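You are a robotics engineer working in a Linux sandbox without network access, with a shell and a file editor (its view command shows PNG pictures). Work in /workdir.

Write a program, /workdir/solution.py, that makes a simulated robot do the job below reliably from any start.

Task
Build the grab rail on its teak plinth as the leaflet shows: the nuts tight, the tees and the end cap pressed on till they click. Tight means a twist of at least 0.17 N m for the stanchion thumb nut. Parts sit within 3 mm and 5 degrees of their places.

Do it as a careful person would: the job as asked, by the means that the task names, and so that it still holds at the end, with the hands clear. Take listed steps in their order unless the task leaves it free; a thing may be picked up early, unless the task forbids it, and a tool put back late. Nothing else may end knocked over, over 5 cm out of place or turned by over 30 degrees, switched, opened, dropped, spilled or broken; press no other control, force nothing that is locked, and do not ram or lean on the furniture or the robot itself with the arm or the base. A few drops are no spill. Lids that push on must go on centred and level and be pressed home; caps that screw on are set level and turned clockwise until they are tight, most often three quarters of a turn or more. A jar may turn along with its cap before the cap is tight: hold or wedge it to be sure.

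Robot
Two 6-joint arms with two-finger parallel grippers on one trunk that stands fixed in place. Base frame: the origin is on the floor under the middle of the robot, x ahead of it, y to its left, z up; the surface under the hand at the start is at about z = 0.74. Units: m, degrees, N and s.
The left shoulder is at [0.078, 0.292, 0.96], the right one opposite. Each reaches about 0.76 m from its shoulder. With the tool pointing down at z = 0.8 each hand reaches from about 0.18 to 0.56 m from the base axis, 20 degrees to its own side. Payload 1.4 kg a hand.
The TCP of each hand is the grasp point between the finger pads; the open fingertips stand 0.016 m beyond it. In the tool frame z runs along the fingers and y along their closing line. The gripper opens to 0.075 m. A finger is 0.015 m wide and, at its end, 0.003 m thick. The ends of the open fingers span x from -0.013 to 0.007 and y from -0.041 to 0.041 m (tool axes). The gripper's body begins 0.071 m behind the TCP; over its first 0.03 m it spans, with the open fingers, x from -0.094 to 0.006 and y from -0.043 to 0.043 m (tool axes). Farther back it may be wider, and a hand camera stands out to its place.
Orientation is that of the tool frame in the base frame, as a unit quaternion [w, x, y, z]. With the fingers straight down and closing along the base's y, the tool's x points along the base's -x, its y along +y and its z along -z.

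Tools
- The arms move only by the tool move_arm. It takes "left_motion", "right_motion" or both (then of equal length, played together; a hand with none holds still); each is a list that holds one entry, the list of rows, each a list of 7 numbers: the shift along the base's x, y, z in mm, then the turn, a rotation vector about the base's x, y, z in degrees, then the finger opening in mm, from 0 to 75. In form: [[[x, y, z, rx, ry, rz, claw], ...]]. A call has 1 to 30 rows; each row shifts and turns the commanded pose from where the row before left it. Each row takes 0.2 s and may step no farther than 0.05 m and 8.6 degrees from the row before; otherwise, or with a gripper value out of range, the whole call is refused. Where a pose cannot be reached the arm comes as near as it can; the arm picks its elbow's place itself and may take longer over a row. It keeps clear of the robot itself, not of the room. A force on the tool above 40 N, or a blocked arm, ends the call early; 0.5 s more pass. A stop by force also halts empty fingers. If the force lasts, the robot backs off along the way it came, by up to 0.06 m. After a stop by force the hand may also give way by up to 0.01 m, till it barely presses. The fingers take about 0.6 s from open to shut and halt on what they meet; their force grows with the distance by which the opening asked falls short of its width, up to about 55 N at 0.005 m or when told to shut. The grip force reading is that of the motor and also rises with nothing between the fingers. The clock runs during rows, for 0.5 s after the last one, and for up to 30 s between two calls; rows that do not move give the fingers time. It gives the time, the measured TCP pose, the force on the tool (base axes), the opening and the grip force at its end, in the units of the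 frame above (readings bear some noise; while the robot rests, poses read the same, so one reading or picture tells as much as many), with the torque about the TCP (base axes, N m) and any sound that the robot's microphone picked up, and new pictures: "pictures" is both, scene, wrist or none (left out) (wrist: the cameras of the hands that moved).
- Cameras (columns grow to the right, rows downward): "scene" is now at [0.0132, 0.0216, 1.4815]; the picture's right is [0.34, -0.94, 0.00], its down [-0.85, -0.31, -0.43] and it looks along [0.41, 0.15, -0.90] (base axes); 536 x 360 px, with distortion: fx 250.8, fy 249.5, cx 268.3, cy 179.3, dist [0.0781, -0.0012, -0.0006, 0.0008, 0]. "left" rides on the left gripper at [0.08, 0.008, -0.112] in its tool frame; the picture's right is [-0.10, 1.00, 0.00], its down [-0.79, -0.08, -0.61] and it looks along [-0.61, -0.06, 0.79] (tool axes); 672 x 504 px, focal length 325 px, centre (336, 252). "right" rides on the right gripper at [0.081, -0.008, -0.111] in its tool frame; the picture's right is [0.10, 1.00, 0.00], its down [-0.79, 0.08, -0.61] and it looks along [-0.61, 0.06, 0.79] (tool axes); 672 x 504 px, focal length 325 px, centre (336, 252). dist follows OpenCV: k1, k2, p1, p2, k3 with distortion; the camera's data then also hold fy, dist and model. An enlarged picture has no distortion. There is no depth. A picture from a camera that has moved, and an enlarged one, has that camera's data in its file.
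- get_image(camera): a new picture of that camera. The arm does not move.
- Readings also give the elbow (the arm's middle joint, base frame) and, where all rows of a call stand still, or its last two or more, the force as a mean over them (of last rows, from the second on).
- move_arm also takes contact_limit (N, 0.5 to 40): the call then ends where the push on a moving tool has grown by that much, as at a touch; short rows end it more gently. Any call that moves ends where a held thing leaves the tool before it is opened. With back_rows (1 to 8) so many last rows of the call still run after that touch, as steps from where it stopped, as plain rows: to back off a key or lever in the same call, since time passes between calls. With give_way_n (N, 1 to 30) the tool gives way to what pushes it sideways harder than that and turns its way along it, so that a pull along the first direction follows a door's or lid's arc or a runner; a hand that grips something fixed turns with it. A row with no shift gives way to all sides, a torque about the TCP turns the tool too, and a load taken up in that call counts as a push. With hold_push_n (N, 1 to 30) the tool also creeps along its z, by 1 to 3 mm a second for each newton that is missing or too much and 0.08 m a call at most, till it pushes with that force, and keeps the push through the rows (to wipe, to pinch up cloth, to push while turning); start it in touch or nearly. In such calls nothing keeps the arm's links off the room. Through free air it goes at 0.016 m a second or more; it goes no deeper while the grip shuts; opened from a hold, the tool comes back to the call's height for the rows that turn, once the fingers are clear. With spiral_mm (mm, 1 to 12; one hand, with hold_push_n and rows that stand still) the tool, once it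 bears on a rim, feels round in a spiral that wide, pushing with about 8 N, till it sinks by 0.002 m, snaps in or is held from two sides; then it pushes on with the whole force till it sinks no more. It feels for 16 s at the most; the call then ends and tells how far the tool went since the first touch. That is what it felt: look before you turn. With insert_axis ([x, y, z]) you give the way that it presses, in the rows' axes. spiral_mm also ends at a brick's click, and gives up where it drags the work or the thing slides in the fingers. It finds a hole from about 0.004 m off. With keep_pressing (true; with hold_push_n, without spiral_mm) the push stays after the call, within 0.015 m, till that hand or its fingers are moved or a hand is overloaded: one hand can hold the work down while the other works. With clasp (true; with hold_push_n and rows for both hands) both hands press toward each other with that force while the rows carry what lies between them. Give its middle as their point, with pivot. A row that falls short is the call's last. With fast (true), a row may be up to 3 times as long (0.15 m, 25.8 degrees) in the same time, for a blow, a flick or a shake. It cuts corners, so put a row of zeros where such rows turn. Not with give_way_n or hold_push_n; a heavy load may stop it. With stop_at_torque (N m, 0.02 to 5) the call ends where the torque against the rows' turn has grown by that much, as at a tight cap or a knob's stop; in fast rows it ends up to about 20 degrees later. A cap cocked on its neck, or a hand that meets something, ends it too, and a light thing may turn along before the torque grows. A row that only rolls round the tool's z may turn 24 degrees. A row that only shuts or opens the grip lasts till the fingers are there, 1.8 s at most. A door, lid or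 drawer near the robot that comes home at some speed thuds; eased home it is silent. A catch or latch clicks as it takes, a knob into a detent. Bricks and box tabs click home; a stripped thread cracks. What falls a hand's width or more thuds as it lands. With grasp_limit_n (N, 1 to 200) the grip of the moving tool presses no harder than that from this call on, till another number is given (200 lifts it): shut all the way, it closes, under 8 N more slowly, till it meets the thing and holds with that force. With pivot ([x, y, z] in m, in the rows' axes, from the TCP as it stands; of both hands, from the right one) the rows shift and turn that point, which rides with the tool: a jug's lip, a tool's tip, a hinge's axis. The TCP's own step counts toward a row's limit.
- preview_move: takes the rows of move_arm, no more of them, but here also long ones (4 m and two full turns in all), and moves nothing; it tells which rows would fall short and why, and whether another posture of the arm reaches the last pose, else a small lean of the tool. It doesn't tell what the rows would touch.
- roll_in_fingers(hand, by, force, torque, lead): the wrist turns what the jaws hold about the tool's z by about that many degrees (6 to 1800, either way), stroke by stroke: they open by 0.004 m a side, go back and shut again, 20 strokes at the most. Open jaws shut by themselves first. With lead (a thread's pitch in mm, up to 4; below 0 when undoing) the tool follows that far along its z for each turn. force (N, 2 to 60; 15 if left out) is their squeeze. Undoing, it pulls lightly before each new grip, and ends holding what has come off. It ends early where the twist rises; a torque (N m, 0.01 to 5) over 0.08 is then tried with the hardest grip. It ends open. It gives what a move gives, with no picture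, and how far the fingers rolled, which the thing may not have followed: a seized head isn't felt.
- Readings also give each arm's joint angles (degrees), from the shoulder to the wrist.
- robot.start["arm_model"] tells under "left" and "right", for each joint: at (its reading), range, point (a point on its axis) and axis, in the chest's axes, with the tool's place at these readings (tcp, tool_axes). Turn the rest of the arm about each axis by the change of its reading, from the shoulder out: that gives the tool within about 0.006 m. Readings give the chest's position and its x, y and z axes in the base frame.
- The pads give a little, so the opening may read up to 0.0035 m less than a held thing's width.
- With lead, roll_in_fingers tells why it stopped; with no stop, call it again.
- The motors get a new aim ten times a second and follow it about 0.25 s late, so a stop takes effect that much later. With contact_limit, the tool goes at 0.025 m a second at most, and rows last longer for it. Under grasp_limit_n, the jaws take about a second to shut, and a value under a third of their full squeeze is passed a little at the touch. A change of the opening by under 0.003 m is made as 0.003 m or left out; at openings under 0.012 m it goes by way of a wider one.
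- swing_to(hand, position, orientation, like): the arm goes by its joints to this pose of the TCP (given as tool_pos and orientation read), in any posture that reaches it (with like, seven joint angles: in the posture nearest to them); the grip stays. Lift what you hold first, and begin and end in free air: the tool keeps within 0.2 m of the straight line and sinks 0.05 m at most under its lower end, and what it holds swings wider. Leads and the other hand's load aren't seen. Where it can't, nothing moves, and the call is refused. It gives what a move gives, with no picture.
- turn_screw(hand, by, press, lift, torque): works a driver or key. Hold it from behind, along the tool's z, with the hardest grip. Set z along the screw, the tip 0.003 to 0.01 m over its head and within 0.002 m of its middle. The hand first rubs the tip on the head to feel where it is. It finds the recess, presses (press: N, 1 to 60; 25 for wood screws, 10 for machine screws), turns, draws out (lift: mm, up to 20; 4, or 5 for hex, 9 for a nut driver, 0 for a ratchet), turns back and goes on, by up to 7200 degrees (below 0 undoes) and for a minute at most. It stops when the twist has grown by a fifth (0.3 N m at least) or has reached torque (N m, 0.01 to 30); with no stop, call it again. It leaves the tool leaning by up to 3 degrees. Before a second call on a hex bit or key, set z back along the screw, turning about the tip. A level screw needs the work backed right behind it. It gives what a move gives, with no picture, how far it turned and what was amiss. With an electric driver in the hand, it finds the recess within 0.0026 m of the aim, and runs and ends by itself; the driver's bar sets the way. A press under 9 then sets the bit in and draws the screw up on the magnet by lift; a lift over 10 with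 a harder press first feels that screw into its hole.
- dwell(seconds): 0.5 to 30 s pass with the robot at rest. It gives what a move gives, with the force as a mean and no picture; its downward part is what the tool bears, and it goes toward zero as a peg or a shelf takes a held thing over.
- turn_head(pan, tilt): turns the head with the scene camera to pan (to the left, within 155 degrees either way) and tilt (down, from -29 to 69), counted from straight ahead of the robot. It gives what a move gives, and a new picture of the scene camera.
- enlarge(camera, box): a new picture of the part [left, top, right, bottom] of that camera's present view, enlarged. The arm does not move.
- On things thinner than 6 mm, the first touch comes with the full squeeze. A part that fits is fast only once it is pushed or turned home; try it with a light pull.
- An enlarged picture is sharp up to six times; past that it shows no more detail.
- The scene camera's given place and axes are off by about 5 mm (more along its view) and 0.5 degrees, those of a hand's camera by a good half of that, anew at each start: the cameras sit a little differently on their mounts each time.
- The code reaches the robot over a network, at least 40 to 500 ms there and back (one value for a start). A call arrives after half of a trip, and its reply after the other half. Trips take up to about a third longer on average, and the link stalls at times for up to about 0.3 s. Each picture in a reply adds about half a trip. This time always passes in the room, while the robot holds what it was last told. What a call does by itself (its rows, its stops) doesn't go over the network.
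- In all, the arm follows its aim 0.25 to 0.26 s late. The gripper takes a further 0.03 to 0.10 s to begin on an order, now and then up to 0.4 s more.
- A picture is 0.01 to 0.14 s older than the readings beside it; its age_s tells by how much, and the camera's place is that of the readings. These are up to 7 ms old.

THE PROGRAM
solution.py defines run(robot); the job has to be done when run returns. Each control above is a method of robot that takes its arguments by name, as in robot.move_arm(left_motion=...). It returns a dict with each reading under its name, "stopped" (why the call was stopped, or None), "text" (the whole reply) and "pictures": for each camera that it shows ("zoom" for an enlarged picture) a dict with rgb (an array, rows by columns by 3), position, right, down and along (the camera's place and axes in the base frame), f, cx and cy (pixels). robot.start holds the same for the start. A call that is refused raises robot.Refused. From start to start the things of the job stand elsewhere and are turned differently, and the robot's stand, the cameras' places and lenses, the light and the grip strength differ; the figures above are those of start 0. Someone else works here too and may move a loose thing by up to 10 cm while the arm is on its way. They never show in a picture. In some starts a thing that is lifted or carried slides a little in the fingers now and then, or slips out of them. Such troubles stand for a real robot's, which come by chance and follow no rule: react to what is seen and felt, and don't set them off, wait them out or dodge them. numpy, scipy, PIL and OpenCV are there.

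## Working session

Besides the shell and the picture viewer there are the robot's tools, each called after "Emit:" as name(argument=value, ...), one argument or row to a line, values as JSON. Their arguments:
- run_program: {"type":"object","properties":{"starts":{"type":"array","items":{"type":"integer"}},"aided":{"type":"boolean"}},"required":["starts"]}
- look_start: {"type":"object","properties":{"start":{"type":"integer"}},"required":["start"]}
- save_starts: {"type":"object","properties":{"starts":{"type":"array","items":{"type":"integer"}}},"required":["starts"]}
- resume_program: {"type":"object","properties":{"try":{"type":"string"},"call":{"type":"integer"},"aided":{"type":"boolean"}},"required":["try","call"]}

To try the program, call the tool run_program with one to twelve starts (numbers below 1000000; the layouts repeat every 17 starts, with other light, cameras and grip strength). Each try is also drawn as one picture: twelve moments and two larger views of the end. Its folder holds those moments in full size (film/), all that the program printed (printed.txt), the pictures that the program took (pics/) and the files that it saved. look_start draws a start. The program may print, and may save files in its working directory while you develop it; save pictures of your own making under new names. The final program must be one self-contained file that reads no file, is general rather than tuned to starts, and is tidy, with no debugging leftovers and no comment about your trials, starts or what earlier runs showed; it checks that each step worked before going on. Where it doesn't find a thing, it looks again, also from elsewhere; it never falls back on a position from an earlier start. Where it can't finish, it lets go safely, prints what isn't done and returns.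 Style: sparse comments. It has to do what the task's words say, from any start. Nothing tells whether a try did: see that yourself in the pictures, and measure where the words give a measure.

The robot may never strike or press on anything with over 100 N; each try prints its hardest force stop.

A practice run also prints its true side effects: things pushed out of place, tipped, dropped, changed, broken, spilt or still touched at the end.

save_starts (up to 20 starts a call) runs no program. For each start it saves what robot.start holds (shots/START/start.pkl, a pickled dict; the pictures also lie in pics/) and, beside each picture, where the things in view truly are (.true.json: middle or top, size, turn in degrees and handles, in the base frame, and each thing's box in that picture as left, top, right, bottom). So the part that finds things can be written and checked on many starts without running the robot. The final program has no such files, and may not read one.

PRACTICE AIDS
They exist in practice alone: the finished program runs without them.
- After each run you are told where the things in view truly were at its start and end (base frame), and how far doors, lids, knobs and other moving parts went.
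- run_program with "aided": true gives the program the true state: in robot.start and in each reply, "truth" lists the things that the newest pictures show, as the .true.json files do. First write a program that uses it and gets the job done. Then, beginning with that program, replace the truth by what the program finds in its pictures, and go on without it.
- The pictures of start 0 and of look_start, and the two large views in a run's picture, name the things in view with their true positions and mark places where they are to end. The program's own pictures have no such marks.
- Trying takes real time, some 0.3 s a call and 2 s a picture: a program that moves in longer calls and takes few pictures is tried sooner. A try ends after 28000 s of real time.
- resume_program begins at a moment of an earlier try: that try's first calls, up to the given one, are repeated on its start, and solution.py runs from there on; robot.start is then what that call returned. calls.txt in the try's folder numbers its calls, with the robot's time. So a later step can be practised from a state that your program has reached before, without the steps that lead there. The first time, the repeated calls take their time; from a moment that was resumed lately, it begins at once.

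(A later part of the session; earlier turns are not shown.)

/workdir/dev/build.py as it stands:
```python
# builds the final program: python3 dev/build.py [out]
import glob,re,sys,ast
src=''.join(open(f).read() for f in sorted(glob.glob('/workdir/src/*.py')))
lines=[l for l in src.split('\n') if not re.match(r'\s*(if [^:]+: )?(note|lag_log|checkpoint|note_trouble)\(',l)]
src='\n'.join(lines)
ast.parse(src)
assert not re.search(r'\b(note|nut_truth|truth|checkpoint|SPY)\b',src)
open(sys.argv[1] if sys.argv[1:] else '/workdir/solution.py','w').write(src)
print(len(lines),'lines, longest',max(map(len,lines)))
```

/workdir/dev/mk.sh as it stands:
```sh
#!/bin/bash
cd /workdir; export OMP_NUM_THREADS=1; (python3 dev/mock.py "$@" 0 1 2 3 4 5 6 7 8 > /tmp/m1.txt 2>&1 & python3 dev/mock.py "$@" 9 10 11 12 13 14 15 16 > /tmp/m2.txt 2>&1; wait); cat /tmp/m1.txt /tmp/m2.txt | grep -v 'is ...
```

```bash
cd /workdir; sed -n 80,110p dev/mock.py; W=330 timeout 570 dev/mk.sh -r 3; grep -c "is built" /tmp/m1.txt /tmp/m2.txt; grep -h "TROUBLE\|LIMIT\|Stopped at" /tmp/m1.txt /tmp/m2.txt
```

```text
    for a in h.arms:
        a.calibration[:]=0
        if seed: a.calibration[:6]=R.normal(size=6)*1.6*DEG
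    return h
if __name__=='__main__':
    args=[a for a in sys.argv[1:] if a!='-v']; seed=first=0
    while args and args[0][0]=='-':
        if args[0]=='-r': seed=int(args[1])
        if args[0]=='-f': first=int(args[1])
        args=args[2:]
    for k in map(int,args or range(17)):
        h=mock(k,seed); LOG.clear(); t=time.process_time(); w=h.world
        print('LAYOUT',k,np.round(w.plinth.pose[:2,3]/MM),'corner',np.round(w.corner/MM),{n:len(w.all(n)) for n,l in LOOKS.items() if len(w.all(n))!=l[0]} or '',flush=True)
        h.build(first)
        print('   stair',h.stair,'lean',h.lean,'cpu %.0f s, %.0f s of rows;'%(time.process_time()-t,h.rows_n*.2),'; '.join(l for l in LOG if VERB or l.startswith('RELAY')).replace('; ','\n      ' if VERB else '; '),flush=True)

 0 [345 135]    stair (29, 'bring>fetch>approach>travel>follow') lean 65 cpu 21 s, 984 s of rows; tee [367 135 800]; tee [ 397 -128 755]; tee [ 347 -120 777]; tube y -111 x 1.0 q6 -93 room 25; let go at 272; let go at 144; let go at 120 
 1 [354 27]    stair (18, 'attempt>thread_tube>retake_tube>travel>follow') lean 59 cpu 23 s, 946 s of rows; nut [570 232 740]; tee [543 247 755]; tee [596 259 777]; tee [ 394 -191 777]; tube y -109 x 1.0 q6 -75 room 42; let go at 304; let go at 194; let go at 120 
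 2 [250 110]    stair (18, 'attempt>attempt>thread_tube>retake_tube>run_up') lean 57 cpu 21 s, 1261 s of rows; tee [361 358 755]; tee [268 355 777]; tee [ 472 -145 777]; tube y -110 x 1.0 q6 -92 room 22; let go at 288; let go at 120 
 3 [330 88]    stair (17, 'attempt>attempt>thread_tube>retake_tube>run_up') lean 58 cpu 14 s, 1009 s of rows; tee [522 279 777]; tee [ 547 -207 755]; tee [ 547 -197 777]; tube y -110 x 1.0 q6 -96 room 22; let go at 256; let go at 120 
 4 [240 115]    stair (39, 'attempt>attempt>thread_tube>retake_tube>run_up') lean 56 cpu 23 s, 1242 s of rows; tee [411 385 755]; tee [294 365 777]; tee [ 372 -112 777]; tube y -111 x 1.0 q6 -89 room 29; let go at 265; let go at 120 
 5 [419 148]    stair (17, 'bring>fetch>pick>pick>run_up') lean 56 cpu 22 s, 967 s of rows; nut [595 364 740]; nut [570 -61 740]; tee [418 399 755]; tee [441 149 800]; tee [ 468 -101 755]; tee [ 372 -112 777]; grip [ 370 -111 756]; tube y -110 x 1.0 q6 -97 room 21; let go at 288; let go at 138; let go at 120 
 6 [289 63]    stair (24, 'attempt>thread_tube>retake_tube>travel>follow') lean 61 cpu 30 s, 1285 s of rows; tee [335 303 755]; tee [345 353 775]; tee [ 450 -106 755]; tee [446 -95 777]; tube y -111 x 1.0 q6 -76 room 38; let go at 288; let go at 138; let go at 120 
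 7 [429 29]    stair (31, 'bring>fetch>approach>travel>follow') lean 49 cpu 14 s, 892 s of rows; nut [520 238 740]; nut [ 520 -187 740]; tee [522 288 777]; tee [ 547 -212 777]; tube y -96 x 1.0 q6 -93 room 25; let go at 243; let go at 120 
 8 [318 82]    stair (18, 'attempt>thread_tube>retake_tube>travel>follow') lean 59 cpu 19 s, 984 s of rows; tee [447 334 777]; tee [ 268 -164 777]; tube y -111 x 1.0 q6 -85 room 30; let go at 298; let go at 138; let go at 120 
 9 [257 72]    stair (23, 'attempt>thread_tube>retake_tube>travel>follow') lean 58 cpu 25 s, 1283 s of rows; tee [368 315 755]; tee [268 331 777]; tee [ 372 -171 777]; tube y -111 x 1.0 q6 -80 room 38; let go at 298; let go at 138; let go at 120 
 10 [391 131]    stair (26, 'attempt>attempt>thread_tube>retake_tube>run_up') lean 48 cpu 20 s, 902 s of rows; tee [596 324 777]; tee [ 521 -151 777]; grip [ 470 -124 756]; tube y -111 x 1.0 q6 -95 room 23; let go at 320; let go at 183; let go at 120 
 11 [217 117]    stair (29, 'put_down>put_down>withdraw>rise>glide') lean 55 cpu 16 s, 1268 s of rows; tee [422 383 777]; tube y -110 x 1.0 q6 -89 room 29; let go at 265; let go at 120 
 12 [382 49]    stair (26, 'bring>fetch>approach>travel>follow') lean 59 cpu 19 s, 901 s of rows; nut [445 264 740]; nut [ 570 -111 740]; tee [445 314 775]; tee [ 545 -236 775]; tube y -110 x 1.0 q6 -79 room 39; let go at 265; let go at 138; let go at 120 
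 13 [237 88]    stair (28, 'put_down>put_down>withdraw>rise>glide') lean 61 cpu 21 s, 1322 s of rows; tee [268 322 777]; tee [ 370 -152 775]; tube y -111 x 1.0 q6 -83 room 31; let go at 265; let go at 138; let go at 120 
 14 [355 139]    stair (12, 'attempt>attempt>thread_tube>retake_tube>run_up') lean 64 cpu 14 s, 1013 s of rows; tee [455 362 755]; tee [377 140 800]; tee [ 411 -117 755]; tee [ 422 -115 777]; tube y -111 x 1.0 q6 -94 room 24; let go at 265; let go at 120 
 15 [409 135]    stair (22, 'attempt>thread_tube>retake_tube>travel>follow') lean 53 cpu 28 s, 967 s of rows; nut [495 359 740]; tee [593 349 755]; tee [595 359 775]; tee [ 520 -141 775]; grip [ 470 -116 756]; tube y -111 x 1.0 q6 -90 room 28; let go at 320; let go at 191; let go at 120 
 16 [322 -28]    stair (6, 'attempt>finish>park>travel>follow') lean 57 cpu 45 s, 1001 s of rows; tee [420 230 775]; tee [ 447 -297 777]; tube y -108 x 1.0 q6 -68 room 42; let go at 298; let go at 178; let go at 120
/tmp/m1.txt:9
/tmp/m2.txt:8
```

```bash
cd /workdir; cp -r src bak/src_18; python3 dev/build.py bak/solution_083.py && python3 -m py_compile bak/solution_083.py && wc -l bak/solution_083.py; grep -n "note(\|open(\|checkpoint\|lag_log\|truth\|pickle" bak/solution_083.py; python3 -m pyflakes bak/solution_083.py 2>&1 | head; cp bak/solution_083.py solution.py
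```

```text
2609 lines, longest 156
2608 bak/solution_083.py
python3.13: No module named pyflakes
```

Emit:
run_program(
  starts=[400,401,402,403,404,405,406,407,409,418],
  aided=false,
)

```text
start 400: the program ran to its end; ended at 2163 s after 960 calls; force stops 0; side effects: none; picture: runs/083_start400/film.png
truly, at the start (base frame, m): teak plinth middle [0.258, 0.074, 0.763], turned -91.0 degrees; stanchion pad middle [0.235, 0.267, 0.744], turned -79.0 degrees; rail stanchion middle [0.206, 0.357, 0.773], turned -106.0 degrees; stanchion pad middle [0.282, -0.112, 0.744], turned -84.0 degrees; rail stanchion middle [0.216, -0.185, 0.773], turned -99.0 degrees; leather grip middle [0.441, 0.075, 0.769], turned -180.0 degrees; grab rail tube middle [0.383, 0.083, 0.764], turned -180.0 degrees; tee fitting middle [0.356, 0.292, 0.755], turned 107.0 degrees; tee fitting middle [0.329, -0.198, 0.755], turned 80.0 degrees; stanchion thumb nut middle [0.439, 0.263, 0.747], turned 10.0 degrees; stanchion thumb nut middle [0.434, -0.187, 0.747], turned 34.0 degrees; stanchion thumb nut middle [0.552, -0.173, 0.747], turned -100.0 degrees; rail end cap middle [0.445, -0.08, 0.753], turned -33.0 degrees; blue vinyl bolster middle [0.275, -0.368, 0.759], turned 0.0 degrees; white vinyl pleat middle [0.36, -0.368, 0.756], turned 0.0 degrees; teal vinyl pleat middle [0.19, -0.368, 0.756], turned 0.0 degrees
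truly, at the end (base frame, m): teak plinth middle [0.303, 0.07, 0.763], turned -91.0 degrees; stanchion pad middle [0.304, 0.169, 0.767], turned -91.0 degrees; rail stanchion middle [0.305, 0.169, 0.804], turned -91.0 degrees; stanchion pad middle [0.301, -0.03, 0.767], turned -91.0 degrees; rail stanchion middle [0.302, -0.029, 0.804], turned -91.0 degrees; leather grip middle [0.303, 0.071, 0.85], turned 179.0 degrees; grab rail tube middle [0.303, 0.072, 0.851], turned 179.0 degrees; tee fitting middle [0.305, 0.169, 0.842], turned 89.0 degrees; tee fitting middle [0.302, -0.029, 0.842], turned 89.0 degrees; stanchion thumb nut middle [0.254, 0.17, 0.782], turned -21.0 degrees; stanchion thumb nut middle [0.354, 0.169, 0.782], turned -15.0 degrees; stanchion thumb nut middle [0.352, -0.031, 0.782], turned 44.0 degrees; stanchion thumb nut middle [0.252, -0.03, 0.782], turned -12.0 degrees; rail end cap middle [0.301, -0.067, 0.851], turned 179.0 degrees; blue vinyl bolster middle [0.275, -0.368, 0.759], turned 0.0 degrees; white vinyl pleat middle [0.36, -0.368, 0.756], turned 0.0 degrees
Trying again, for the cap is not where it was.
The grab rail is built.

start 401: the program ran to its end; ended at 441 s after 227 calls; force stops 0; side effects: none; picture: runs/083_start401/film.png
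truly, at the start (base frame, m): teak plinth middle [0.394, 0.134, 0.763], turned -91.0 degrees; stanchion pad middle [0.392, 0.329, 0.744], turned -88.0 degrees; rail stanchion middle [0.369, 0.39, 0.773], turned -92.0 degrees; stanchion pad middle [0.425, -0.058, 0.744], turned -103.0 degrees; rail stanchion middle [0.377, -0.137, 0.773], turned -95.0 degrees; leather grip middle [0.599, 0.144, 0.769], turned -178.0 degrees; grab rail tube middle [0.541, 0.15, 0.764], turned -178.0 degrees; tee fitting middle [0.526, -0.175, 0.755], turned 11.0 degrees; stanchion thumb nut middle [0.399, 0.448, 0.747], turned -4.0 degrees; stanchion thumb nut middle [0.501, 0.381, 0.747], turned -79.0 degrees; stanchion thumb nut middle [0.424, -0.196, 0.747], turned -18.0 degrees; stanchion thumb nut middle [0.586, -0.173, 0.747], turned -60.0 degrees; rail end cap middle [0.597, -0.099, 0.753], turned 55.0 degrees; teal vinyl pleat middle [0.34, -0.318, 0.756], turned 0.0 degrees; blue vinyl bolster middle [0.425, -0.318, 0.759], turned 0.0 degrees; backrest backer middle [0.42, -0.605, 0.754], turned -90.0 degrees
truly, at the end (base frame, m): teak plinth middle [0.394, 0.134, 0.763], turned -91.0 degrees; stanchion pad middle [0.395, 0.233, 0.767], turned -91.0 degrees; rail stanchion middle [0.396, 0.233, 0.804], turned -91.0 degrees; stanchion pad middle [0.392, 0.035, 0.767], turned -91.0 degrees; rail stanchion middle [0.389, -0.02, 0.77], turned -91.0 degrees; leather grip middle [0.599, 0.144, 0.769], turned -178.0 degrees; grab rail tube middle [0.541, 0.15, 0.764], turned -178.0 degrees; tee fitting middle [0.644, 0.377, 0.755], turned -53.0 degrees; tee fitting middle [0.526, -0.175, 0.755], turned 11.0 degrees; stanchion thumb nut middle [0.399, 0.448, 0.747], turned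 -4.0 degrees; stanchion thumb nut middle [0.501, 0.381, 0.747], turned -79.0 degrees; stanchion thumb nut middle [0.424, -0.196, 0.747], turned -18.0 degrees; stanchion thumb nut middle [0.586, -0.173, 0.747], turned -60.0 degrees; rail end cap middle [0.597, -0.099, 0.753], turned 55.0 degrees; teal vinyl pleat middle [0.34, -0.318, 0.756], turned 0.0 degrees; blue vinyl bolster middle [0.425, -0.318, 0.759], turned 0.0 degrees
Trying again, for stopped in row 7 (right hand): the held thing left the tool; the commanded pose is now the measured one.
Trying again, for no way to take the stanchion to its place.
Trying again, for no way to take the stanchion to its place.
Trying again, for no way to take the stanchion to its place.
Trying again, for no way to take the stanchion to its place.
Stopped at the right stanchion: no way to take the stanchion to its place. Not done: the right stanchion, nut 1, nut 2, nut 3, nut 4, the left tee, the right tee, the grip and the tube, the end cap, centring the grip

start 402: the program ran to its end; ended at 1433 s after 825 calls; force stops 1, the hardest at 40 N; side effects: none; picture: runs/083_start402/film.png
truly, at the start (base frame, m): teak plinth middle [0.217, 0.118, 0.763], turned -87.0 degrees; stanchion pad middle [0.224, 0.321, 0.744], turned -95.0 degrees; rail stanchion middle [0.231, 0.411, 0.773], turned -93.0 degrees; stanchion pad middle [0.208, -0.088, 0.744], turned -91.0 degrees; rail stanchion middle [0.225, -0.175, 0.773], turned 71.0 degrees; leather grip middle [0.416, 0.163, 0.769], turned -172.0 degrees; grab rail tube middle [0.358, 0.163, 0.764], turned -172.0 degrees; tee fitting middle [0.41, 0.43, 0.755], turned 44.0 degrees; tee fitting middle [0.392, -0.048, 0.765], turned -93.0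 degrees; stanchion thumb nut middle [0.482, 0.41, 0.747], turned -22.0 degrees; stanchion thumb nut middle [0.442, 0.314, 0.747], turned 79.0 degrees; stanchion thumb nut middle [0.443, -0.139, 0.747], turned -167.0 degrees; stanchion thumb nut middle [0.334, -0.142, 0.747], turned -82.0 degrees; rail end cap middle [0.447, -0.025, 0.753], turned 141.0 degrees; tube rest middle [0.388, 0.159, 0.755], turned -82.0 degrees; blue vinyl bolster middle [0.275, -0.318, 0.759], turned 0.0 degrees
truly, at the end (base frame, m): teak plinth middle [0.288, 0.117, 0.763], turned -87.0 degrees; stanchion pad middle [0.283, 0.216, 0.767], turned -87.0 degrees; rail stanchion middle [0.282, 0.217, 0.804], turned -88.0 degrees; stanchion pad middle [0.292, 0.017, 0.767], turned -87.0 degrees; rail stanchion middle [0.292, 0.018, 0.804], turned 93.0 degrees; leather grip middle [0.287, 0.118, 0.85], turned -176.0 degrees; grab rail tube middle [0.287, 0.12, 0.851], turned -177.0 degrees; tee fitting middle [0.282, 0.217, 0.842], turned 93.0 degrees; tee fitting middle [0.292, 0.018, 0.842], turned -87.0 degrees; stanchion thumb nut middle [0.333, 0.219, 0.782], turned -71.0 degrees; stanchion thumb nut middle [0.233, 0.215, 0.782], turned -72.0 degrees; stanchion thumb nut middle [0.242, 0.015, 0.782], turned -138.0 degrees; stanchion thumb nut middle [0.342, 0.02, 0.782], turned -68.0 degrees; rail end cap middle [0.294, -0.019, 0.851], turned 3.0 degrees; white vinyl pleat middle [0.36, -0.318, 0.756], turned 0.0 degrees; blue vinyl bolster middle [0.275, -0.318, 0.759], turned 0.0 degrees
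Trying again, for stopped in row 3 (right hand): the force on the tool passed its limit at 40 N (the readings are from after the stop); the commanded pose is now the measured one.
The grab rail is built.

start 403: the program ran to its end; ended at 1362 s after 713 calls; force stops 0; side effects: none; picture: runs/083_start403/film.png
truly, at the start (base frame, m): teak plinth middle [0.381, 0.047, 0.763], turned -89.0 degrees; stanchion pad middle [0.392, 0.231, 0.744], turned -89.0 degrees; rail stanchion middle [0.406, 0.345, 0.773], turned 93.0 degrees; stanchion pad middle [0.371, -0.19, 0.744], turned -103.0 degrees; rail stanchion middle [0.399, -0.283, 0.773], turned -95.0 degrees; leather grip middle [0.571, 0.064, 0.769], turned 174.0 degrees; grab rail tube middle [0.514, 0.079, 0.764], turned 174.0 degrees; tee fitting middle [0.541, 0.269, 0.755], turned -113.0 degrees; tee fitting middle [0.511, -0.206, 0.755], turned -67.0 degrees; stanchion thumb nut middle [0.358, 0.284, 0.747], turned 178.0 degrees; stanchion thumb nut middle [0.657, 0.214, 0.747], turned 7.0 degrees; stanchion thumb nut middle [0.61, -0.088, 0.747], turned 107.0 degrees; stanchion thumb nut middle [0.582, -0.22, 0.747], turned 106.0 degrees; rail end cap middle [0.623, -0.168, 0.753], turned 12.0 degrees; tube rest middle [0.543, 0.067, 0.755], turned -96.0 degrees; teal vinyl pleat middle [0.34, -0.418, 0.756], turned 0.0 degrees
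truly, at the end (base frame, m): teak plinth middle [0.38, 0.047, 0.763], turned -89.0 degrees; stanchion pad middle [0.379, 0.146, 0.767], turned -89.0 degrees; rail stanchion middle [0.378, 0.146, 0.804], turned 91.0 degrees; stanchion pad middle [0.383, -0.053, 0.767], turned -88.0 degrees; rail stanchion middle [0.382, -0.053, 0.804], turned -89.0 degrees; leather grip middle [0.379, 0.047, 0.85], turned -179.0 degrees; grab rail tube middle [0.38, 0.049, 0.851], turned -179.0 degrees; tee fitting middle [0.377, 0.146, 0.842], turned 91.0 degrees; tee fitting middle [0.382, -0.053, 0.842], turned 91.0 degrees; stanchion thumb nut middle [0.428, 0.148, 0.782], turned 148.0 degrees; stanchion thumb nut middle [0.328, 0.145, 0.782], turned -3.0 degrees; stanchion thumb nut middle [0.333, -0.054, 0.782], turned 113.0 degrees; stanchion thumb nut middle [0.433, -0.052, 0.782], turned 113.0 degrees; rail end cap middle [0.383, -0.09, 0.851], turned 1.0 degrees; teal vinyl pleat middle [0.34, -0.418, 0.756], turned 0.0 degrees; blue vinyl bolster middle [0.425, -0.418, 0.759], turned 0.0 degrees
The grab rail is built.

start 404: the program ran to its end; ended at 1823 s after 890 calls; force stops 0; side effects: none; picture: runs/083_start404/film.png
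truly, at the start (base frame, m): teak plinth middle [0.236, 0.094, 0.763], turned -90.0 degrees; stanchion pad middle [0.23, 0.275, 0.744], turned -90.0 degrees; rail stanchion middle [0.237, 0.364, 0.773], turned 55.0 degrees; stanchion pad middle [0.216, -0.14, 0.744], turned -87.0 degrees; rail stanchion middle [0.26, -0.207, 0.773], turned -96.0 degrees; leather grip middle [0.42, 0.156, 0.769], turned -171.0 degrees; grab rail tube middle [0.362, 0.155, 0.764], turned -171.0 degrees; tee fitting middle [0.401, 0.415, 0.755], turned -49.0 degrees; tee fitting middle [0.345, -0.135, 0.755], turned -128.0 degrees; stanchion thumb nut middle [0.362, 0.34, 0.747], turned -141.0 degrees; stanchion thumb nut middle [0.489, 0.292, 0.747], turned -54.0 degrees; stanchion thumb nut middle [0.477, -0.048, 0.747], turned 13.0 degrees; stanchion thumb nut middle [0.473, -0.155, 0.747], turned 20.0 degrees; rail end cap middle [0.526, -0.185, 0.753], turned -3.0 degrees; tube rest middle [0.392, 0.152, 0.755], turned -81.0 degrees; blue vinyl bolster middle [0.275, -0.368, 0.759], turned 0.0 degrees
truly, at the end (base frame, m): teak plinth middle [0.285, 0.09, 0.763], turned -87.0 degrees; stanchion pad middle [0.279, 0.189, 0.767], turned -87.0 degrees; rail stanchion middle [0.279, 0.189, 0.804], turned 93.0 degrees; stanchion pad middle [0.291, -0.01, 0.767], turned -87.0 degrees; rail stanchion middle [0.291, -0.01, 0.804], turned -87.0 degrees; leather grip middle [0.285, 0.09, 0.85], turned 175.0 degrees; grab rail tube middle [0.285, 0.092, 0.851], turned -177.0 degrees; tee fitting middle [0.279, 0.189, 0.842], turned -86.0 degrees; tee fitting middle [0.291, -0.01, 0.842], turned -87.0 degrees; stanchion thumb nut middle [0.329, 0.192, 0.782], turned 173.0 degrees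; stanchion thumb nut middle [0.229, 0.187, 0.782], turned 162.0 degrees; stanchion thumb nut middle [0.24, -0.013, 0.782], turned -15.0 degrees; stanchion thumb nut middle [0.34, -0.007, 0.782], turned -8.0 degrees; rail end cap middle [0.293, -0.047, 0.851], turned -176.0 degrees; white vinyl pleat middle [0.36, -0.368, 0.756], turned 0.0 degrees; blue vinyl bolster middle [0.275, -0.368, 0.759], turned 0.0 degrees
The grab rail is built.

start 405: the program ran to its end; ended at 1531 s after 706 calls; force stops 0; side effects: none; picture: runs/083_start405/film.png
truly, at the start (base frame, m): teak plinth middle [0.353, 0.14, 0.763], turned -89.0 degrees; stanchion pad middle [0.336, 0.335, 0.744], turned -96.0 degrees; rail stanchion middle [0.465, 0.403, 0.773], turned -176.0 degrees; stanchion pad middle [0.364, -0.069, 0.744], turned -86.0 degrees; rail stanchion middle [0.316, -0.18, 0.773], turned -86.0 degrees; leather grip middle [0.545, 0.136, 0.769], turned 179.0 degrees; grab rail tube middle [0.487, 0.145, 0.764], turned 179.0 degrees; tee fitting middle [0.551, 0.406, 0.755], turned 129.0 degrees; tee fitting middle [0.471, -0.195, 0.755], turned 90.0 degrees; stanchion thumb nut middle [0.565, 0.274, 0.747], turned 86.0 degrees; stanchion thumb nut middle [0.306, 0.406, 0.747], turned -57.0 degrees; stanchion thumb nut middle [0.461, -0.137, 0.747], turned -117.0 degrees; stanchion thumb nut middle [0.573, -0.041, 0.747], turned -22.0 degrees; rail end cap middle [0.511, -0.034, 0.753], turned -127.0 degrees; teal vinyl pleat middle [0.29, -0.318, 0.756], turned 0.0 degrees; blue vinyl bolster middle [0.375, -0.318, 0.759], turned 0.0 degrees
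truly, at the end (base frame, m): teak plinth middle [0.353, 0.14, 0.763], turned -89.0 degrees; stanchion pad middle [0.35, 0.24, 0.767], turned -89.0 degrees; rail stanchion middle [0.35, 0.24, 0.804], turned 91.0 degrees; stanchion pad middle [0.354, 0.041, 0.767], turned -89.0 degrees; rail stanchion middle [0.354, 0.04, 0.804], turned -89.0 degrees; leather grip middle [0.352, 0.141, 0.85], turned -179.0 degrees; grab rail tube middle [0.352, 0.143, 0.851], turned -179.0 degrees; tee fitting middle [0.35, 0.24, 0.842], turned 91.0 degrees; tee fitting middle [0.354, 0.04, 0.842], turned 91.0 degrees; stanchion thumb nut middle [0.3, 0.239, 0.782], turned -26.0 degrees; stanchion thumb nut middle [0.4, 0.241, 0.782], turned -106.0 degrees; stanchion thumb nut middle [0.405, 0.041, 0.782], turned -106.0 degrees; stanchion thumb nut middle [0.305, 0.039, 0.782], turned 5.0 degrees; rail end cap middle [0.355, 0.004, 0.851], turned 1.0 degrees; blue vinyl bolster middle [0.375, -0.318, 0.759], turned 0.0 degrees; teal vinyl pleat middle [0.29, -0.318, 0.756], turned 0.0 degrees
Trying again, for the pad is not where it was.
The grab rail is built.

start 406: the program ran to its end; ended at 1669 s after 812 calls; force stops 0; side effects: none; picture: runs/083_start406/film.png
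truly, at the start (base frame, m): teak plinth middle [0.41, 0.135, 0.763], turned 94.0 degrees; stanchion pad middle [0.422, 0.32, 0.744], turned -92.0 degrees; rail stanchion middle [0.471, 0.407, 0.773], turned -109.0 degrees; stanchion pad middle [0.368, -0.063, 0.744], turned -102.0 degrees; rail stanchion middle [0.35, -0.143, 0.773], turned -90.0 degrees; leather grip middle [0.599, 0.131, 0.769], turned 178.0 degrees; grab rail tube middle [0.541, 0.141, 0.764], turned 178.0 degrees; tee fitting middle [0.682, 0.329, 0.755], turned 32.0 degrees; tee fitting middle [0.487, -0.101, 0.755], turned -60.0 degrees; stanchion thumb nut middle [0.36, 0.471, 0.747], turned -180.0 degrees; stanchion thumb nut middle [0.468, -0.186, 0.747], turned -84.0 degrees; stanchion thumb nut middle [0.617, -0.115, 0.747], turned 35.0 degrees; rail end cap middle [0.563, -0.051, 0.753], turned 53.0 degrees; teal vinyl pleat middle [0.34, -0.318, 0.756], turned 0.0 degrees; blue vinyl bolster middle [0.425, -0.318, 0.759], turned 0.0 degrees; backrest backer middle [0.42, -0.605, 0.754], turned -90.0 degrees
truly, at the end (base frame, m): teak plinth middle [0.409, 0.136, 0.763], turned 95.0 degrees; stanchion pad middle [0.402, 0.234, 0.767], turned -85.0 degrees; rail stanchion middle [0.401, 0.234, 0.804], turned -86.0 degrees; stanchion pad middle [0.416, 0.035, 0.767], turned -85.0 degrees; rail stanchion middle [0.417, 0.036, 0.804], turned -85.0 degrees; leather grip middle [0.409, 0.136, 0.85], turned 4.0 degrees; grab rail tube middle [0.409, 0.138, 0.851], turned -176.0 degrees; tee fitting middle [0.401, 0.234, 0.842], turned -86.0 degrees; tee fitting middle [0.417, 0.036, 0.842], turned 94.0 degrees; stanchion thumb nut middle [0.352, 0.231, 0.782], turned -81.0 degrees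; stanchion thumb nut middle [0.451, 0.239, 0.782], turned -25.0 degrees; stanchion thumb nut middle [0.467, 0.04, 0.782], turned -69.0 degrees; stanchion thumb nut middle [0.367, 0.032, 0.782], turned 48.0 degrees; rail end cap middle [0.42, -0.001, 0.851], turned -176.0 degrees; teal vinyl pleat middle [0.34, -0.318, 0.756], turned 0.0 degrees; blue vinyl bolster middle [0.425, -0.318, 0.759], turned 0.0 degrees
Trying again, for the pad is not where it was.
The grab rail is built.

start 407: the program ran to its end; ended at 1438 s after 701 calls; force stops 0; side effects: none; picture: runs/083_start407/film.png
truly, at the start (base frame, m): teak plinth middle [0.323, -0.028, 0.763], turned -87.0 degrees; stanchion pad middle [0.371, 0.158, 0.744], turned -89.0 degrees; rail stanchion middle [0.335, 0.242, 0.773], turned 119.0 degrees; stanchion pad middle [0.32, -0.232, 0.744], turned -90.0 degrees; rail stanchion middle [0.31, -0.314, 0.773], turned -65.0 degrees; leather grip middle [0.518, -0.042, 0.769], turned 172.0 degrees; grab rail tube middle [0.462, -0.026, 0.764], turned 172.0 degrees; tee fitting middle [0.445, 0.294, 0.755], turned -80.0 degrees; tee fitting middle [0.443, -0.321, 0.755], turned -171.0 degrees; stanchion thumb nut middle [0.578, 0.273, 0.747], turned -146.0 degrees; stanchion thumb nut middle [0.524, 0.249, 0.747], turned 156.0 degrees; stanchion thumb nut middle [0.505, -0.209, 0.747], turned 81.0 degrees; stanchion thumb nut middle [0.624, -0.325, 0.747], turned -62.0 degrees; rail end cap middle [0.42, -0.209, 0.753], turned 177.0 degrees; tube rest middle [0.489, -0.038, 0.755], turned -98.0 degrees; blue vinyl bolster middle [0.375, -0.468, 0.759], turned 0.0 degrees
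truly, at the end (base frame, m): teak plinth middle [0.322, -0.028, 0.763], turned -87.0 degrees; stanchion pad middle [0.316, 0.072, 0.767], turned -87.0 degrees; rail stanchion middle [0.316, 0.072, 0.804], turned 93.0 degrees; stanchion pad middle [0.328, -0.127, 0.767], turned -86.0 degrees; rail stanchion middle [0.328, -0.127, 0.804], turned -87.0 degrees; leather grip middle [0.322, -0.028, 0.85], turned 3.0 degrees; grab rail tube middle [0.322, -0.025, 0.851], turned -177.0 degrees; tee fitting middle [0.316, 0.072, 0.842], turned -87.0 degrees; tee fitting middle [0.328, -0.127, 0.842], turned 93.0 degrees; stanchion thumb nut middle [0.366, 0.075, 0.782], turned 147.0 degrees; stanchion thumb nut middle [0.266, 0.069, 0.782], turned 66.0 degrees; stanchion thumb nut middle [0.278, -0.131, 0.782], turned -49.0 degrees; stanchion thumb nut middle [0.378, -0.125, 0.782], turned -49.0 degrees; rail end cap middle [0.33, -0.164, 0.851], turned 3.0 degrees; blue vinyl bolster middle [0.375, -0.468, 0.759], turned 0.0 degrees; teal vinyl pleat middle [0.29, -0.468, 0.756], turned 0.0 degrees
The grab rail is built.

start 409: the program ran to its end; ended at 1471 s after 730 calls; force stops 0; side effects: none; picture: runs/083_start409/film.png
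truly, at the start (base frame, m): teak plinth middle [0.355, 0.025, 0.763], turned -90.0 degrees; stanchion pad middle [0.346, 0.222, 0.744], turned -91.0 degrees; rail stanchion middle [0.341, 0.292, 0.773], turned -84.0 degrees; stanchion pad middle [0.324, -0.204, 0.744], turned -103.0 degrees; rail stanchion middle [0.338, -0.283, 0.773], turned -93.0 degrees; leather grip middle [0.532, 0.014, 0.769], turned 176.0 degrees; grab rail tube middle [0.475, 0.027, 0.764], turned 176.0 degrees; tee fitting middle [0.57, 0.338, 0.755], turned 41.0 degrees; tee fitting middle [0.445, -0.163, 0.755], turned -105.0 degrees; stanchion thumb nut middle [0.445, 0.344, 0.747], turned -58.0 degrees; stanchion thumb nut middle [0.653, 0.214, 0.747], turned -174.0 degrees; stanchion thumb nut middle [0.565, -0.311, 0.747], turned 158.0 degrees; stanchion thumb nut middle [0.548, -0.124, 0.747], turned -65.0 degrees; rail end cap middle [0.441, -0.264, 0.753], turned 65.0 degrees; tube rest middle [0.504, 0.016, 0.755], turned -94.0 degrees; teal vinyl pleat middle [0.29, -0.418, 0.756], turned 0.0 degrees
truly, at the end (base frame, m): teak plinth middle [0.353, 0.025, 0.763], turned -90.0 degrees; stanchion pad middle [0.352, 0.125, 0.767], turned -90.0 degrees; rail stanchion middle [0.353, 0.124, 0.804], turned -90.0 degrees; stanchion pad middle [0.355, -0.074, 0.767], turned -90.0 degrees; rail stanchion middle [0.354, -0.074, 0.804], turned -90.0 degrees; leather grip middle [0.353, 0.025, 0.85], turned 1.0 degrees; grab rail tube middle [0.353, 0.028, 0.851], turned 1.0 degrees; tee fitting middle [0.353, 0.124, 0.842], turned 90.0 degrees; tee fitting middle [0.354, -0.074, 0.842], turned 90.0 degrees; stanchion thumb nut middle [0.403, 0.125, 0.782], turned -70.0 degrees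; stanchion thumb nut middle [0.303, 0.125, 0.782], turned 90.0 degrees; stanchion thumb nut middle [0.404, -0.075, 0.782], turned -151.0 degrees; stanchion thumb nut middle [0.304, -0.075, 0.782], turned -76.0 degrees; rail end cap middle [0.354, -0.112, 0.851], turned 0.0 degrees; blue vinyl bolster middle [0.375, -0.418, 0.759], turned 0.0 degrees; teal vinyl pleat middle [0.29, -0.418, 0.756], turned 0.0 degrees
Trying again, for the pad is not where it was.
The grab rail is built.

start 418: the program ran to its end; ended at 1432 s after 773 calls; force stops 0; side effects: none; picture: runs/083_start418/film.png
truly, at the start (base frame, m): teak plinth middle [0.394, 0.134, 0.763], turned -91.0 degrees; stanchion pad middle [0.392, 0.329, 0.744], turned -88.0 degrees; rail stanchion middle [0.369, 0.39, 0.773], turned -92.0 degrees; stanchion pad middle [0.425, -0.058, 0.744], turned -103.0 degrees; rail stanchion middle [0.377, -0.137, 0.773], turned -95.0 degrees; leather grip middle [0.599, 0.144, 0.769], turned -178.0 degrees; grab rail tube middle [0.541, 0.15, 0.764], turned -178.0 degrees; tee fitting middle [0.526, -0.175, 0.755], turned 11.0 degrees; stanchion thumb nut middle [0.399, 0.448, 0.747], turned -4.0 degrees; stanchion thumb nut middle [0.501, 0.381, 0.747], turned -79.0 degrees; stanchion thumb nut middle [0.424, -0.196, 0.747], turned -18.0 degrees; stanchion thumb nut middle [0.586, -0.173, 0.747], turned -60.0 degrees; rail end cap middle [0.597, -0.099, 0.753], turned 55.0 degrees; teal vinyl pleat middle [0.34, -0.318, 0.756], turned 0.0 degrees; blue vinyl bolster middle [0.425, -0.318, 0.759], turned 0.0 degrees; backrest backer middle [0.42, -0.605, 0.754], turned -90.0 degrees
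truly, at the end (base frame, m): teak plinth middle [0.393, 0.134, 0.763], turned -91.0 degrees; stanchion pad middle [0.395, 0.234, 0.767], turned -91.0 degrees; rail stanchion middle [0.395, 0.233, 0.804], turned -91.0 degrees; stanchion pad middle [0.392, 0.034, 0.767], turned -91.0 degrees; rail stanchion middle [0.39, 0.034, 0.804], turned -91.0 degrees; leather grip middle [0.393, 0.134, 0.85], turned -2.0 degrees; grab rail tube middle [0.393, 0.137, 0.851], turned 178.0 degrees; tee fitting middle [0.395, 0.233, 0.842], turned 89.0 degrees; tee fitting middle [0.39, 0.034, 0.842], turned 89.0 degrees; stanchion thumb nut middle [0.444, 0.233, 0.782], turned -13.0 degrees; stanchion thumb nut middle [0.344, 0.235, 0.782], turned -111.0 degrees; stanchion thumb nut middle [0.441, 0.033, 0.782], turned -52.0 degrees; stanchion thumb nut middle [0.341, 0.035, 0.782], turned -34.0 degrees; rail end cap middle [0.389, -0.002, 0.851], turned 178.0 degrees; teal vinyl pleat middle [0.34, -0.318, 0.756], turned 0.0 degrees; blue vinyl bolster middle [0.425, -0.318, 0.759], turned 0.0 degrees
Trying again, for the nut is not where it was.
Trying again, for the right arm did not get there.
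The grab rail is built.
```

View /workdir/runs/083_start401/film.png

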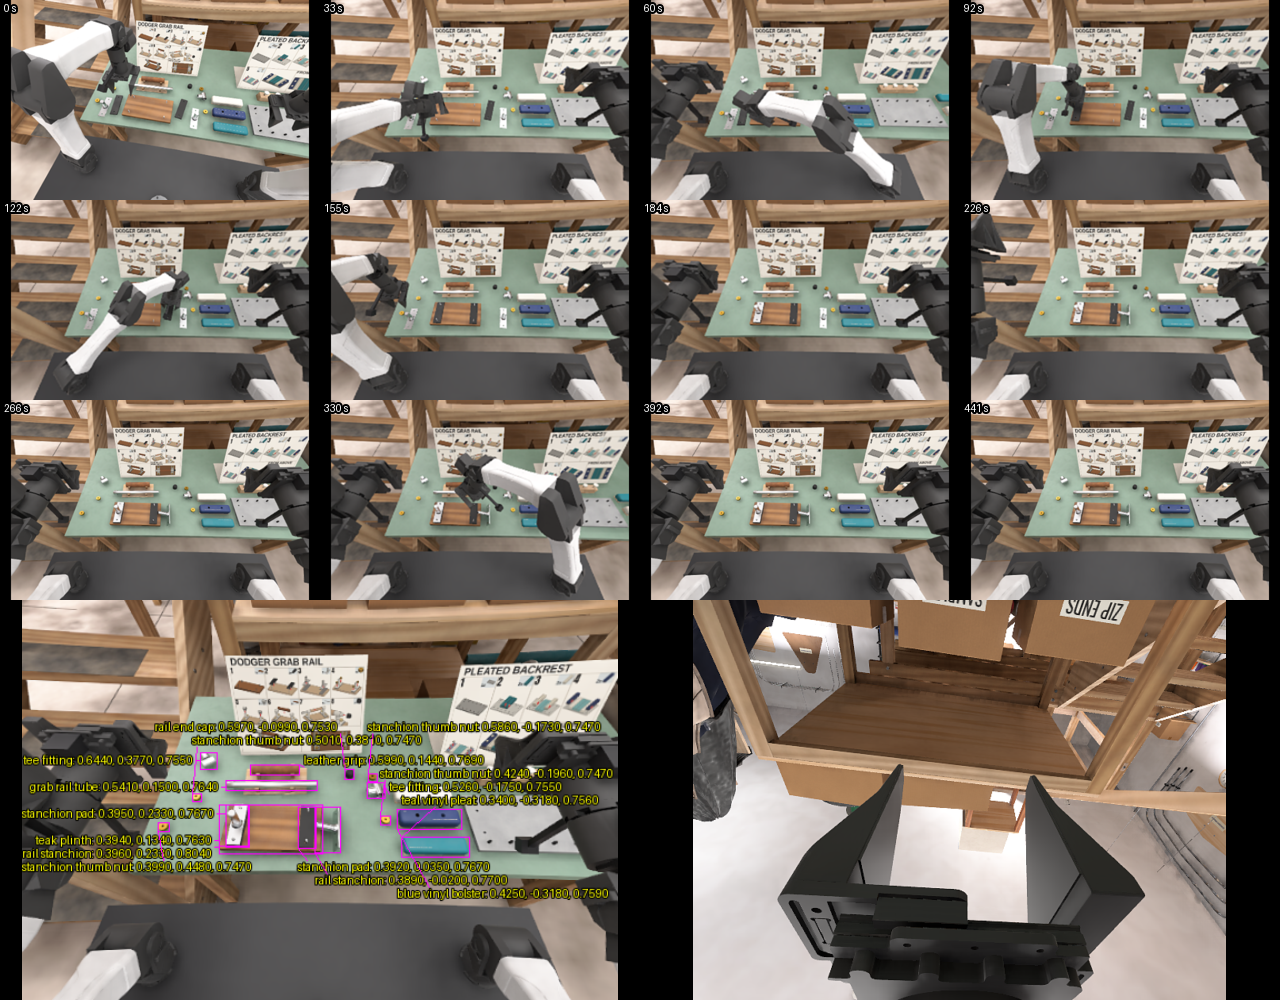

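```bash
cd /workdir; tail -75 runs/083_start401/calls.txt | awk '{printf "%s %s %s; ", $1,$2,$4}'; echo; ls runs/083_start401/pics | grep png | tail -50 | tr '\n' ' '; cat dev/pv.py
```

```text
153 264.9 move_arm; 154 266.1 turn_head; 155 266.2 enlarge; 156 266.4 enlarge; 157 266.5 enlarge; 158 266.7 enlarge; 159 266.8 enlarge; 160 267.0 enlarge; 161 281.6 move_arm; 162 281.7 get_image; 163 295.5 move_arm; 164 296.3 move_arm; 165 299.7 move_arm; 166 300.8 turn_head; 167 301.0 enlarge; 168 301.2 enlarge; 169 301.3 enlarge; 170 301.5 enlarge; 171 301.6 enlarge; 172 301.8 enlarge; 173 316.3 move_arm; 174 316.4 get_image; 175 330.4 move_arm; 176 331.2 move_arm; 177 334.6 move_arm; 178 335.7 turn_head; 179 335.9 enlarge; 180 336.0 enlarge; 181 336.2 enlarge; 182 336.3 enlarge; 183 336.5 enlarge; 184 336.6 enlarge; 185 350.3 move_arm; 186 352.5 move_arm; 187 353.7 turn_head; 188 353.8 enlarge; 189 354.0 enlarge; 190 354.2 enlarge; 191 354.3 enlarge; 192 354.5 enlarge; 193 354.6 enlarge; 194 367.3 move_arm; 195 371.9 move_arm; 196 372.0 get_image; 197 386.1 move_arm; 198 386.9 move_arm; 199 390.4 move_arm; 200 391.5 turn_head; 201 391.7 enlarge; 202 391.9 enlarge; 203 392.0 enlarge; 204 392.2 enlarge; 205 392.3 enlarge; 206 392.5 enlarge; 207 407.1 move_arm; 208 407.2 get_image; 209 420.8 move_arm; 210 421.6 move_arm; 211 425.1 move_arm; 212 426.2 turn_head; 213 426.3 enlarge; 214 426.5 enlarge; 215 426.6 enlarge; 216 426.8 enlarge; 217 427.0 enlarge; 218 427.1 enlarge; 219 438.3 move_arm; 220 439.1 move_arm; 221 440.2 turn_head; 222 440.4 enlarge; 223 440.5 enlarge; 224 440.7 enlarge; 225 440.8 enlarge; 226 441.0 enlarge; 227 441.1 enlarge; 
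183_zoom.png 184_zoom.png 185_zoom.png 186_zoom.png 189_right.png 194_scene.png 195_zoom.png 196_zoom.png 197_zoom.png 198_zoom.png 199_zoom.png 200_zoom.png 202_right.png 207_scene.png 208_zoom.png 209_zoom.png 210_zoom.png 211_zoom.png 212_zoom.png 213_zoom.png 216_scene.png 217_zoom.png 218_zoom.png 219_zoom.png 220_zoom.png 221_zoom.png 222_zoom.png 225_right.png 230_scene.png 231_zoom.png 232_zoom.png 233_zoom.png 234_zoom.png 235_zoom.png 236_zoom.png 238_right.png 243_scene.png 244_zoom.png 245_zoom.png 246_zoom.png 247_zoom.png 248_zoom.png 249_zoom.png 252_scene.png 253_zoom.png 254_zoom.png 255_zoom.png 256_zoom.png 257_zoom.png 258_zoom.png # python3 dev/pv.py RUN scale cols call...   : pictures by call number
exec(open('/workdir/dev/off.py').read())
import os
run=sys.argv[1]; ims=[]
calls=[int(c[0]) for c in (l.split() for l in open(f'/workdir/runs/{run}/calls.txt')) if len(c)>3 and c[3] in('get_image','enlarge','turn_head')]
want=[]
for a in sys.argv[4:]:
    f=a.startswith('f'); a=a.lstrip('f'); lo,hi=(a.split('-')+[a])[:2]; want+=[(c,f) for c in calls if int(lo)<=c<=int(hi)]
for c,f in want:
    p=f'/workdir/runs/{run}/fits/{c:04d}.jpg'
    im=np.array(Image.open(p)) if f and os.path.exists(p) else view_of(run,c).rgb.astype(np.uint8).copy()
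    im=cv2.resize(im,(672,504)) if im.shape[0]>520 else im
    cv2.putText(im,str(c),(8,30),0,1,(255,0,0),2); ims.append(im)
sheet2(ims,int(sys.argv[3]),float(sys.argv[2]))
```

```bash
cd /workdir; ls; cmp solution.py bak/solution_083.py && echo same; wc -l solution.py src/*; ls runs | tail -15; ls runs/083*
```

```text
bak
dev
mont.py
pics
runs
shots
solution.py
src
start0
worlds
same
  2608 solution.py
    86 src/a_math.py
   128 src/b_shapes.py
   206 src/c_vision.py
   270 src/d_arm.py
   241 src/e_world.py
   277 src/f_sight.py
   239 src/f_survey.py
   335 src/g_hands.py
   278 src/h_work.py
   181 src/j_job.py
   354 src/k_rail.py
    44 src/m_run.py
  5247 total
081_start316
082_start311
082_start315
082_start316
082_start324
083_start400
083_start401
083_start402
083_start403
083_start404
083_start405
083_start406
083_start407
083_start409
083_start418
runs/083_start400:
calls.txt
film
film.png
pics
printed.txt
solution.py

runs/083_start401:
calls.txt
film
film.png
pics
printed.txt
solution.py

runs/083_start402:
calls.txt
film
film.png
pics
printed.txt
solution.py

runs/083_start403:
calls.txt
film
film.png
pics
printed.txt
solution.py

runs/083_start404:
calls.txt
film
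film.png
pics
printed.txt
solution.py

runs/083_start405:
calls.txt
film
film.png
pics
printed.txt
solution.py

runs/083_start406:
calls.txt
film
film.png
pics
printed.txt
solution.py

runs/083_start407:
calls.txt
film
film.png
pics
printed.txt
solution.py

runs/083_start409:
calls.txt
film
film.png
pics
printed.txt
solution.py

runs/083_start418:
calls.txt
film
film.png
pics
printed.txt
solution.py
```

```bash
cd /workdir; cat dev/ends.py; cat dev/pv.py; cat dev/mk.sh; cat dev/res.sh; cat dev/n.sh
```

```text
# usage: python3 dev/ends.py file  (lines: start: "truly, at the end" text) -> errors in the plinth's frame
import re,sys,numpy as np
want={'stanchion pad':[(0,100,27),(0,-100,27)],'rail stanchion':[(0,100,64),(0,-100,64)],'tee fitting':[(0,100,102.2),(0,-100,102.2)],
 'stanchion thumb nut':[(a,b,41.5) for a in(50,-50) for b in(100,-100)],'leather grip':[(0,0,112.2)],'grab rail tube':[(0,2.6,112.2)],'rail end cap':[(0,-135.7,112.2)]}
for l in open(sys.argv[1]):
    s,l=l.split(':',1)
    T=[(n.strip(),np.array(eval(p))*1e3,float(a)) for n,p,a in re.findall(r'([a-z ]+) middle (\[[^]]*\]), turned (-?[\d.]+)',l)]
    _,c,a=T[0]; a=np.radians((a+180)%180-90); R=np.array([[np.cos(a),-np.sin(a),0],[np.sin(a),np.cos(a),0],[0,0,1]]); c[2]=740
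    out={}; worst=0
    for n,p,t in T:
        if n in want:
            e=min(((p-c)@R-w for w in np.array(want[n])),key=np.linalg.norm); out.setdefault(n.split()[-1],[]).append(np.linalg.norm(e))
            if n.split()[-1] not in('nut','cap'): worst=max(worst,abs((t-T[0][2]+45)%90-45))
    print(s,' '.join('%s(%d) %.1f'%(k,len(v),max(v)) for k,v in out.items()),'turn',worst)
# python3 dev/pv.py RUN scale cols call...   : pictures by call number
exec(open('/workdir/dev/off.py').read())
import os
run=sys.argv[1]; ims=[]
calls=[int(c[0]) for c in (l.split() for l in open(f'/workdir/runs/{run}/calls.txt')) if len(c)>3 and c[3] in('get_image','enlarge','turn_head')]
want=[]
for a in sys.argv[4:]:
    f=a.startswith('f'); a=a.lstrip('f'); lo,hi=(a.split('-')+[a])[:2]; want+=[(c,f) for c in calls if int(lo)<=c<=int(hi)]
for c,f in want:
    p=f'/workdir/runs/{run}/fits/{c:04d}.jpg'
    im=np.array(Image.open(p)) if f and os.path.exists(p) else view_of(run,c).rgb.astype(np.uint8).copy()
    im=cv2.resize(im,(672,504)) if im.shape[0]>520 else im
    cv2.putText(im,str(c),(8,30),0,1,(255,0,0),2); ims.append(im)
sheet2(ims,int(sys.argv[3]),float(sys.argv[2]))
#!/bin/bash
cd /workdir; export OMP_NUM_THREADS=1; (python3 dev/mock.py "$@" 0 1 2 3 4 5 6 7 8 > /tmp/m1.txt 2>&1 & python3 dev/mock.py "$@" 9 10 11 12 13 14 15 16 > /tmp/m2.txt 2>&1; wait); cat /tmp/m1.txt /tmp/m2.txt | grep -v 'is built' | sed -E 's/RELAY //g; s/\. +/ /g; s/\.\]/]/g; s/ corner.*//' | paste -sd' ' | sed 's/LAYOUT/\n/g' | cut -c1-${W:-260}
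#!/bin/bash
# dev/res.sh RUNPREFIX K [LAST]  : solution.py resumes from checkpoint K, does steps K+1..LAST
cat > /workdir/solution.py <<EOT
import glob,traceback
for _f in sorted(glob.glob('/workdir/src/*.py'))+['/workdir/dev/harness.py']: exec(compile(open(_f).read(),_f,'exec'))
def run(robot):
    h=boot(robot,'$1_start%s/ck_$2.pkl')
    steps=h.steps()[:${3:-99}]; h.steps=lambda: steps
    globals()['_ck']=checkpoint
    def ck(h,k):
        s=h.__dict__.pop('steps'); _ck(h,k); h.steps=s
    globals()['checkpoint']=ck
    h.build($2)
    note('END',[(t['name'],t['centre'],t['yaw']) for t in h.robot.truth if t['name'] in NAMES])
EOT
grep -h "CHECKPOINT $2 " /workdir/runs/$1_start*/notes.txt /dev/null -H | sed 's|/workdir/runs/||'
#!/bin/bash
# compact notes: dev/n.sh RUN [from] [to]
sed -E 's/ ?\|? ?hardest press of base[^|]*//; s/ ?\|? ?stops so far[^|]*//; s/; the commanded pose[^@]*//' /workdir/runs/$1/notes.txt | grep -vE 'REPLY [a-z_]+ *$|\] stroke ' | awk -v a=${2:-0} -v b=${3:-99999} '{n=substr($1,2)+0; if(n>=a&&n<=b) print}' | cut -c1-${W:-200}
```

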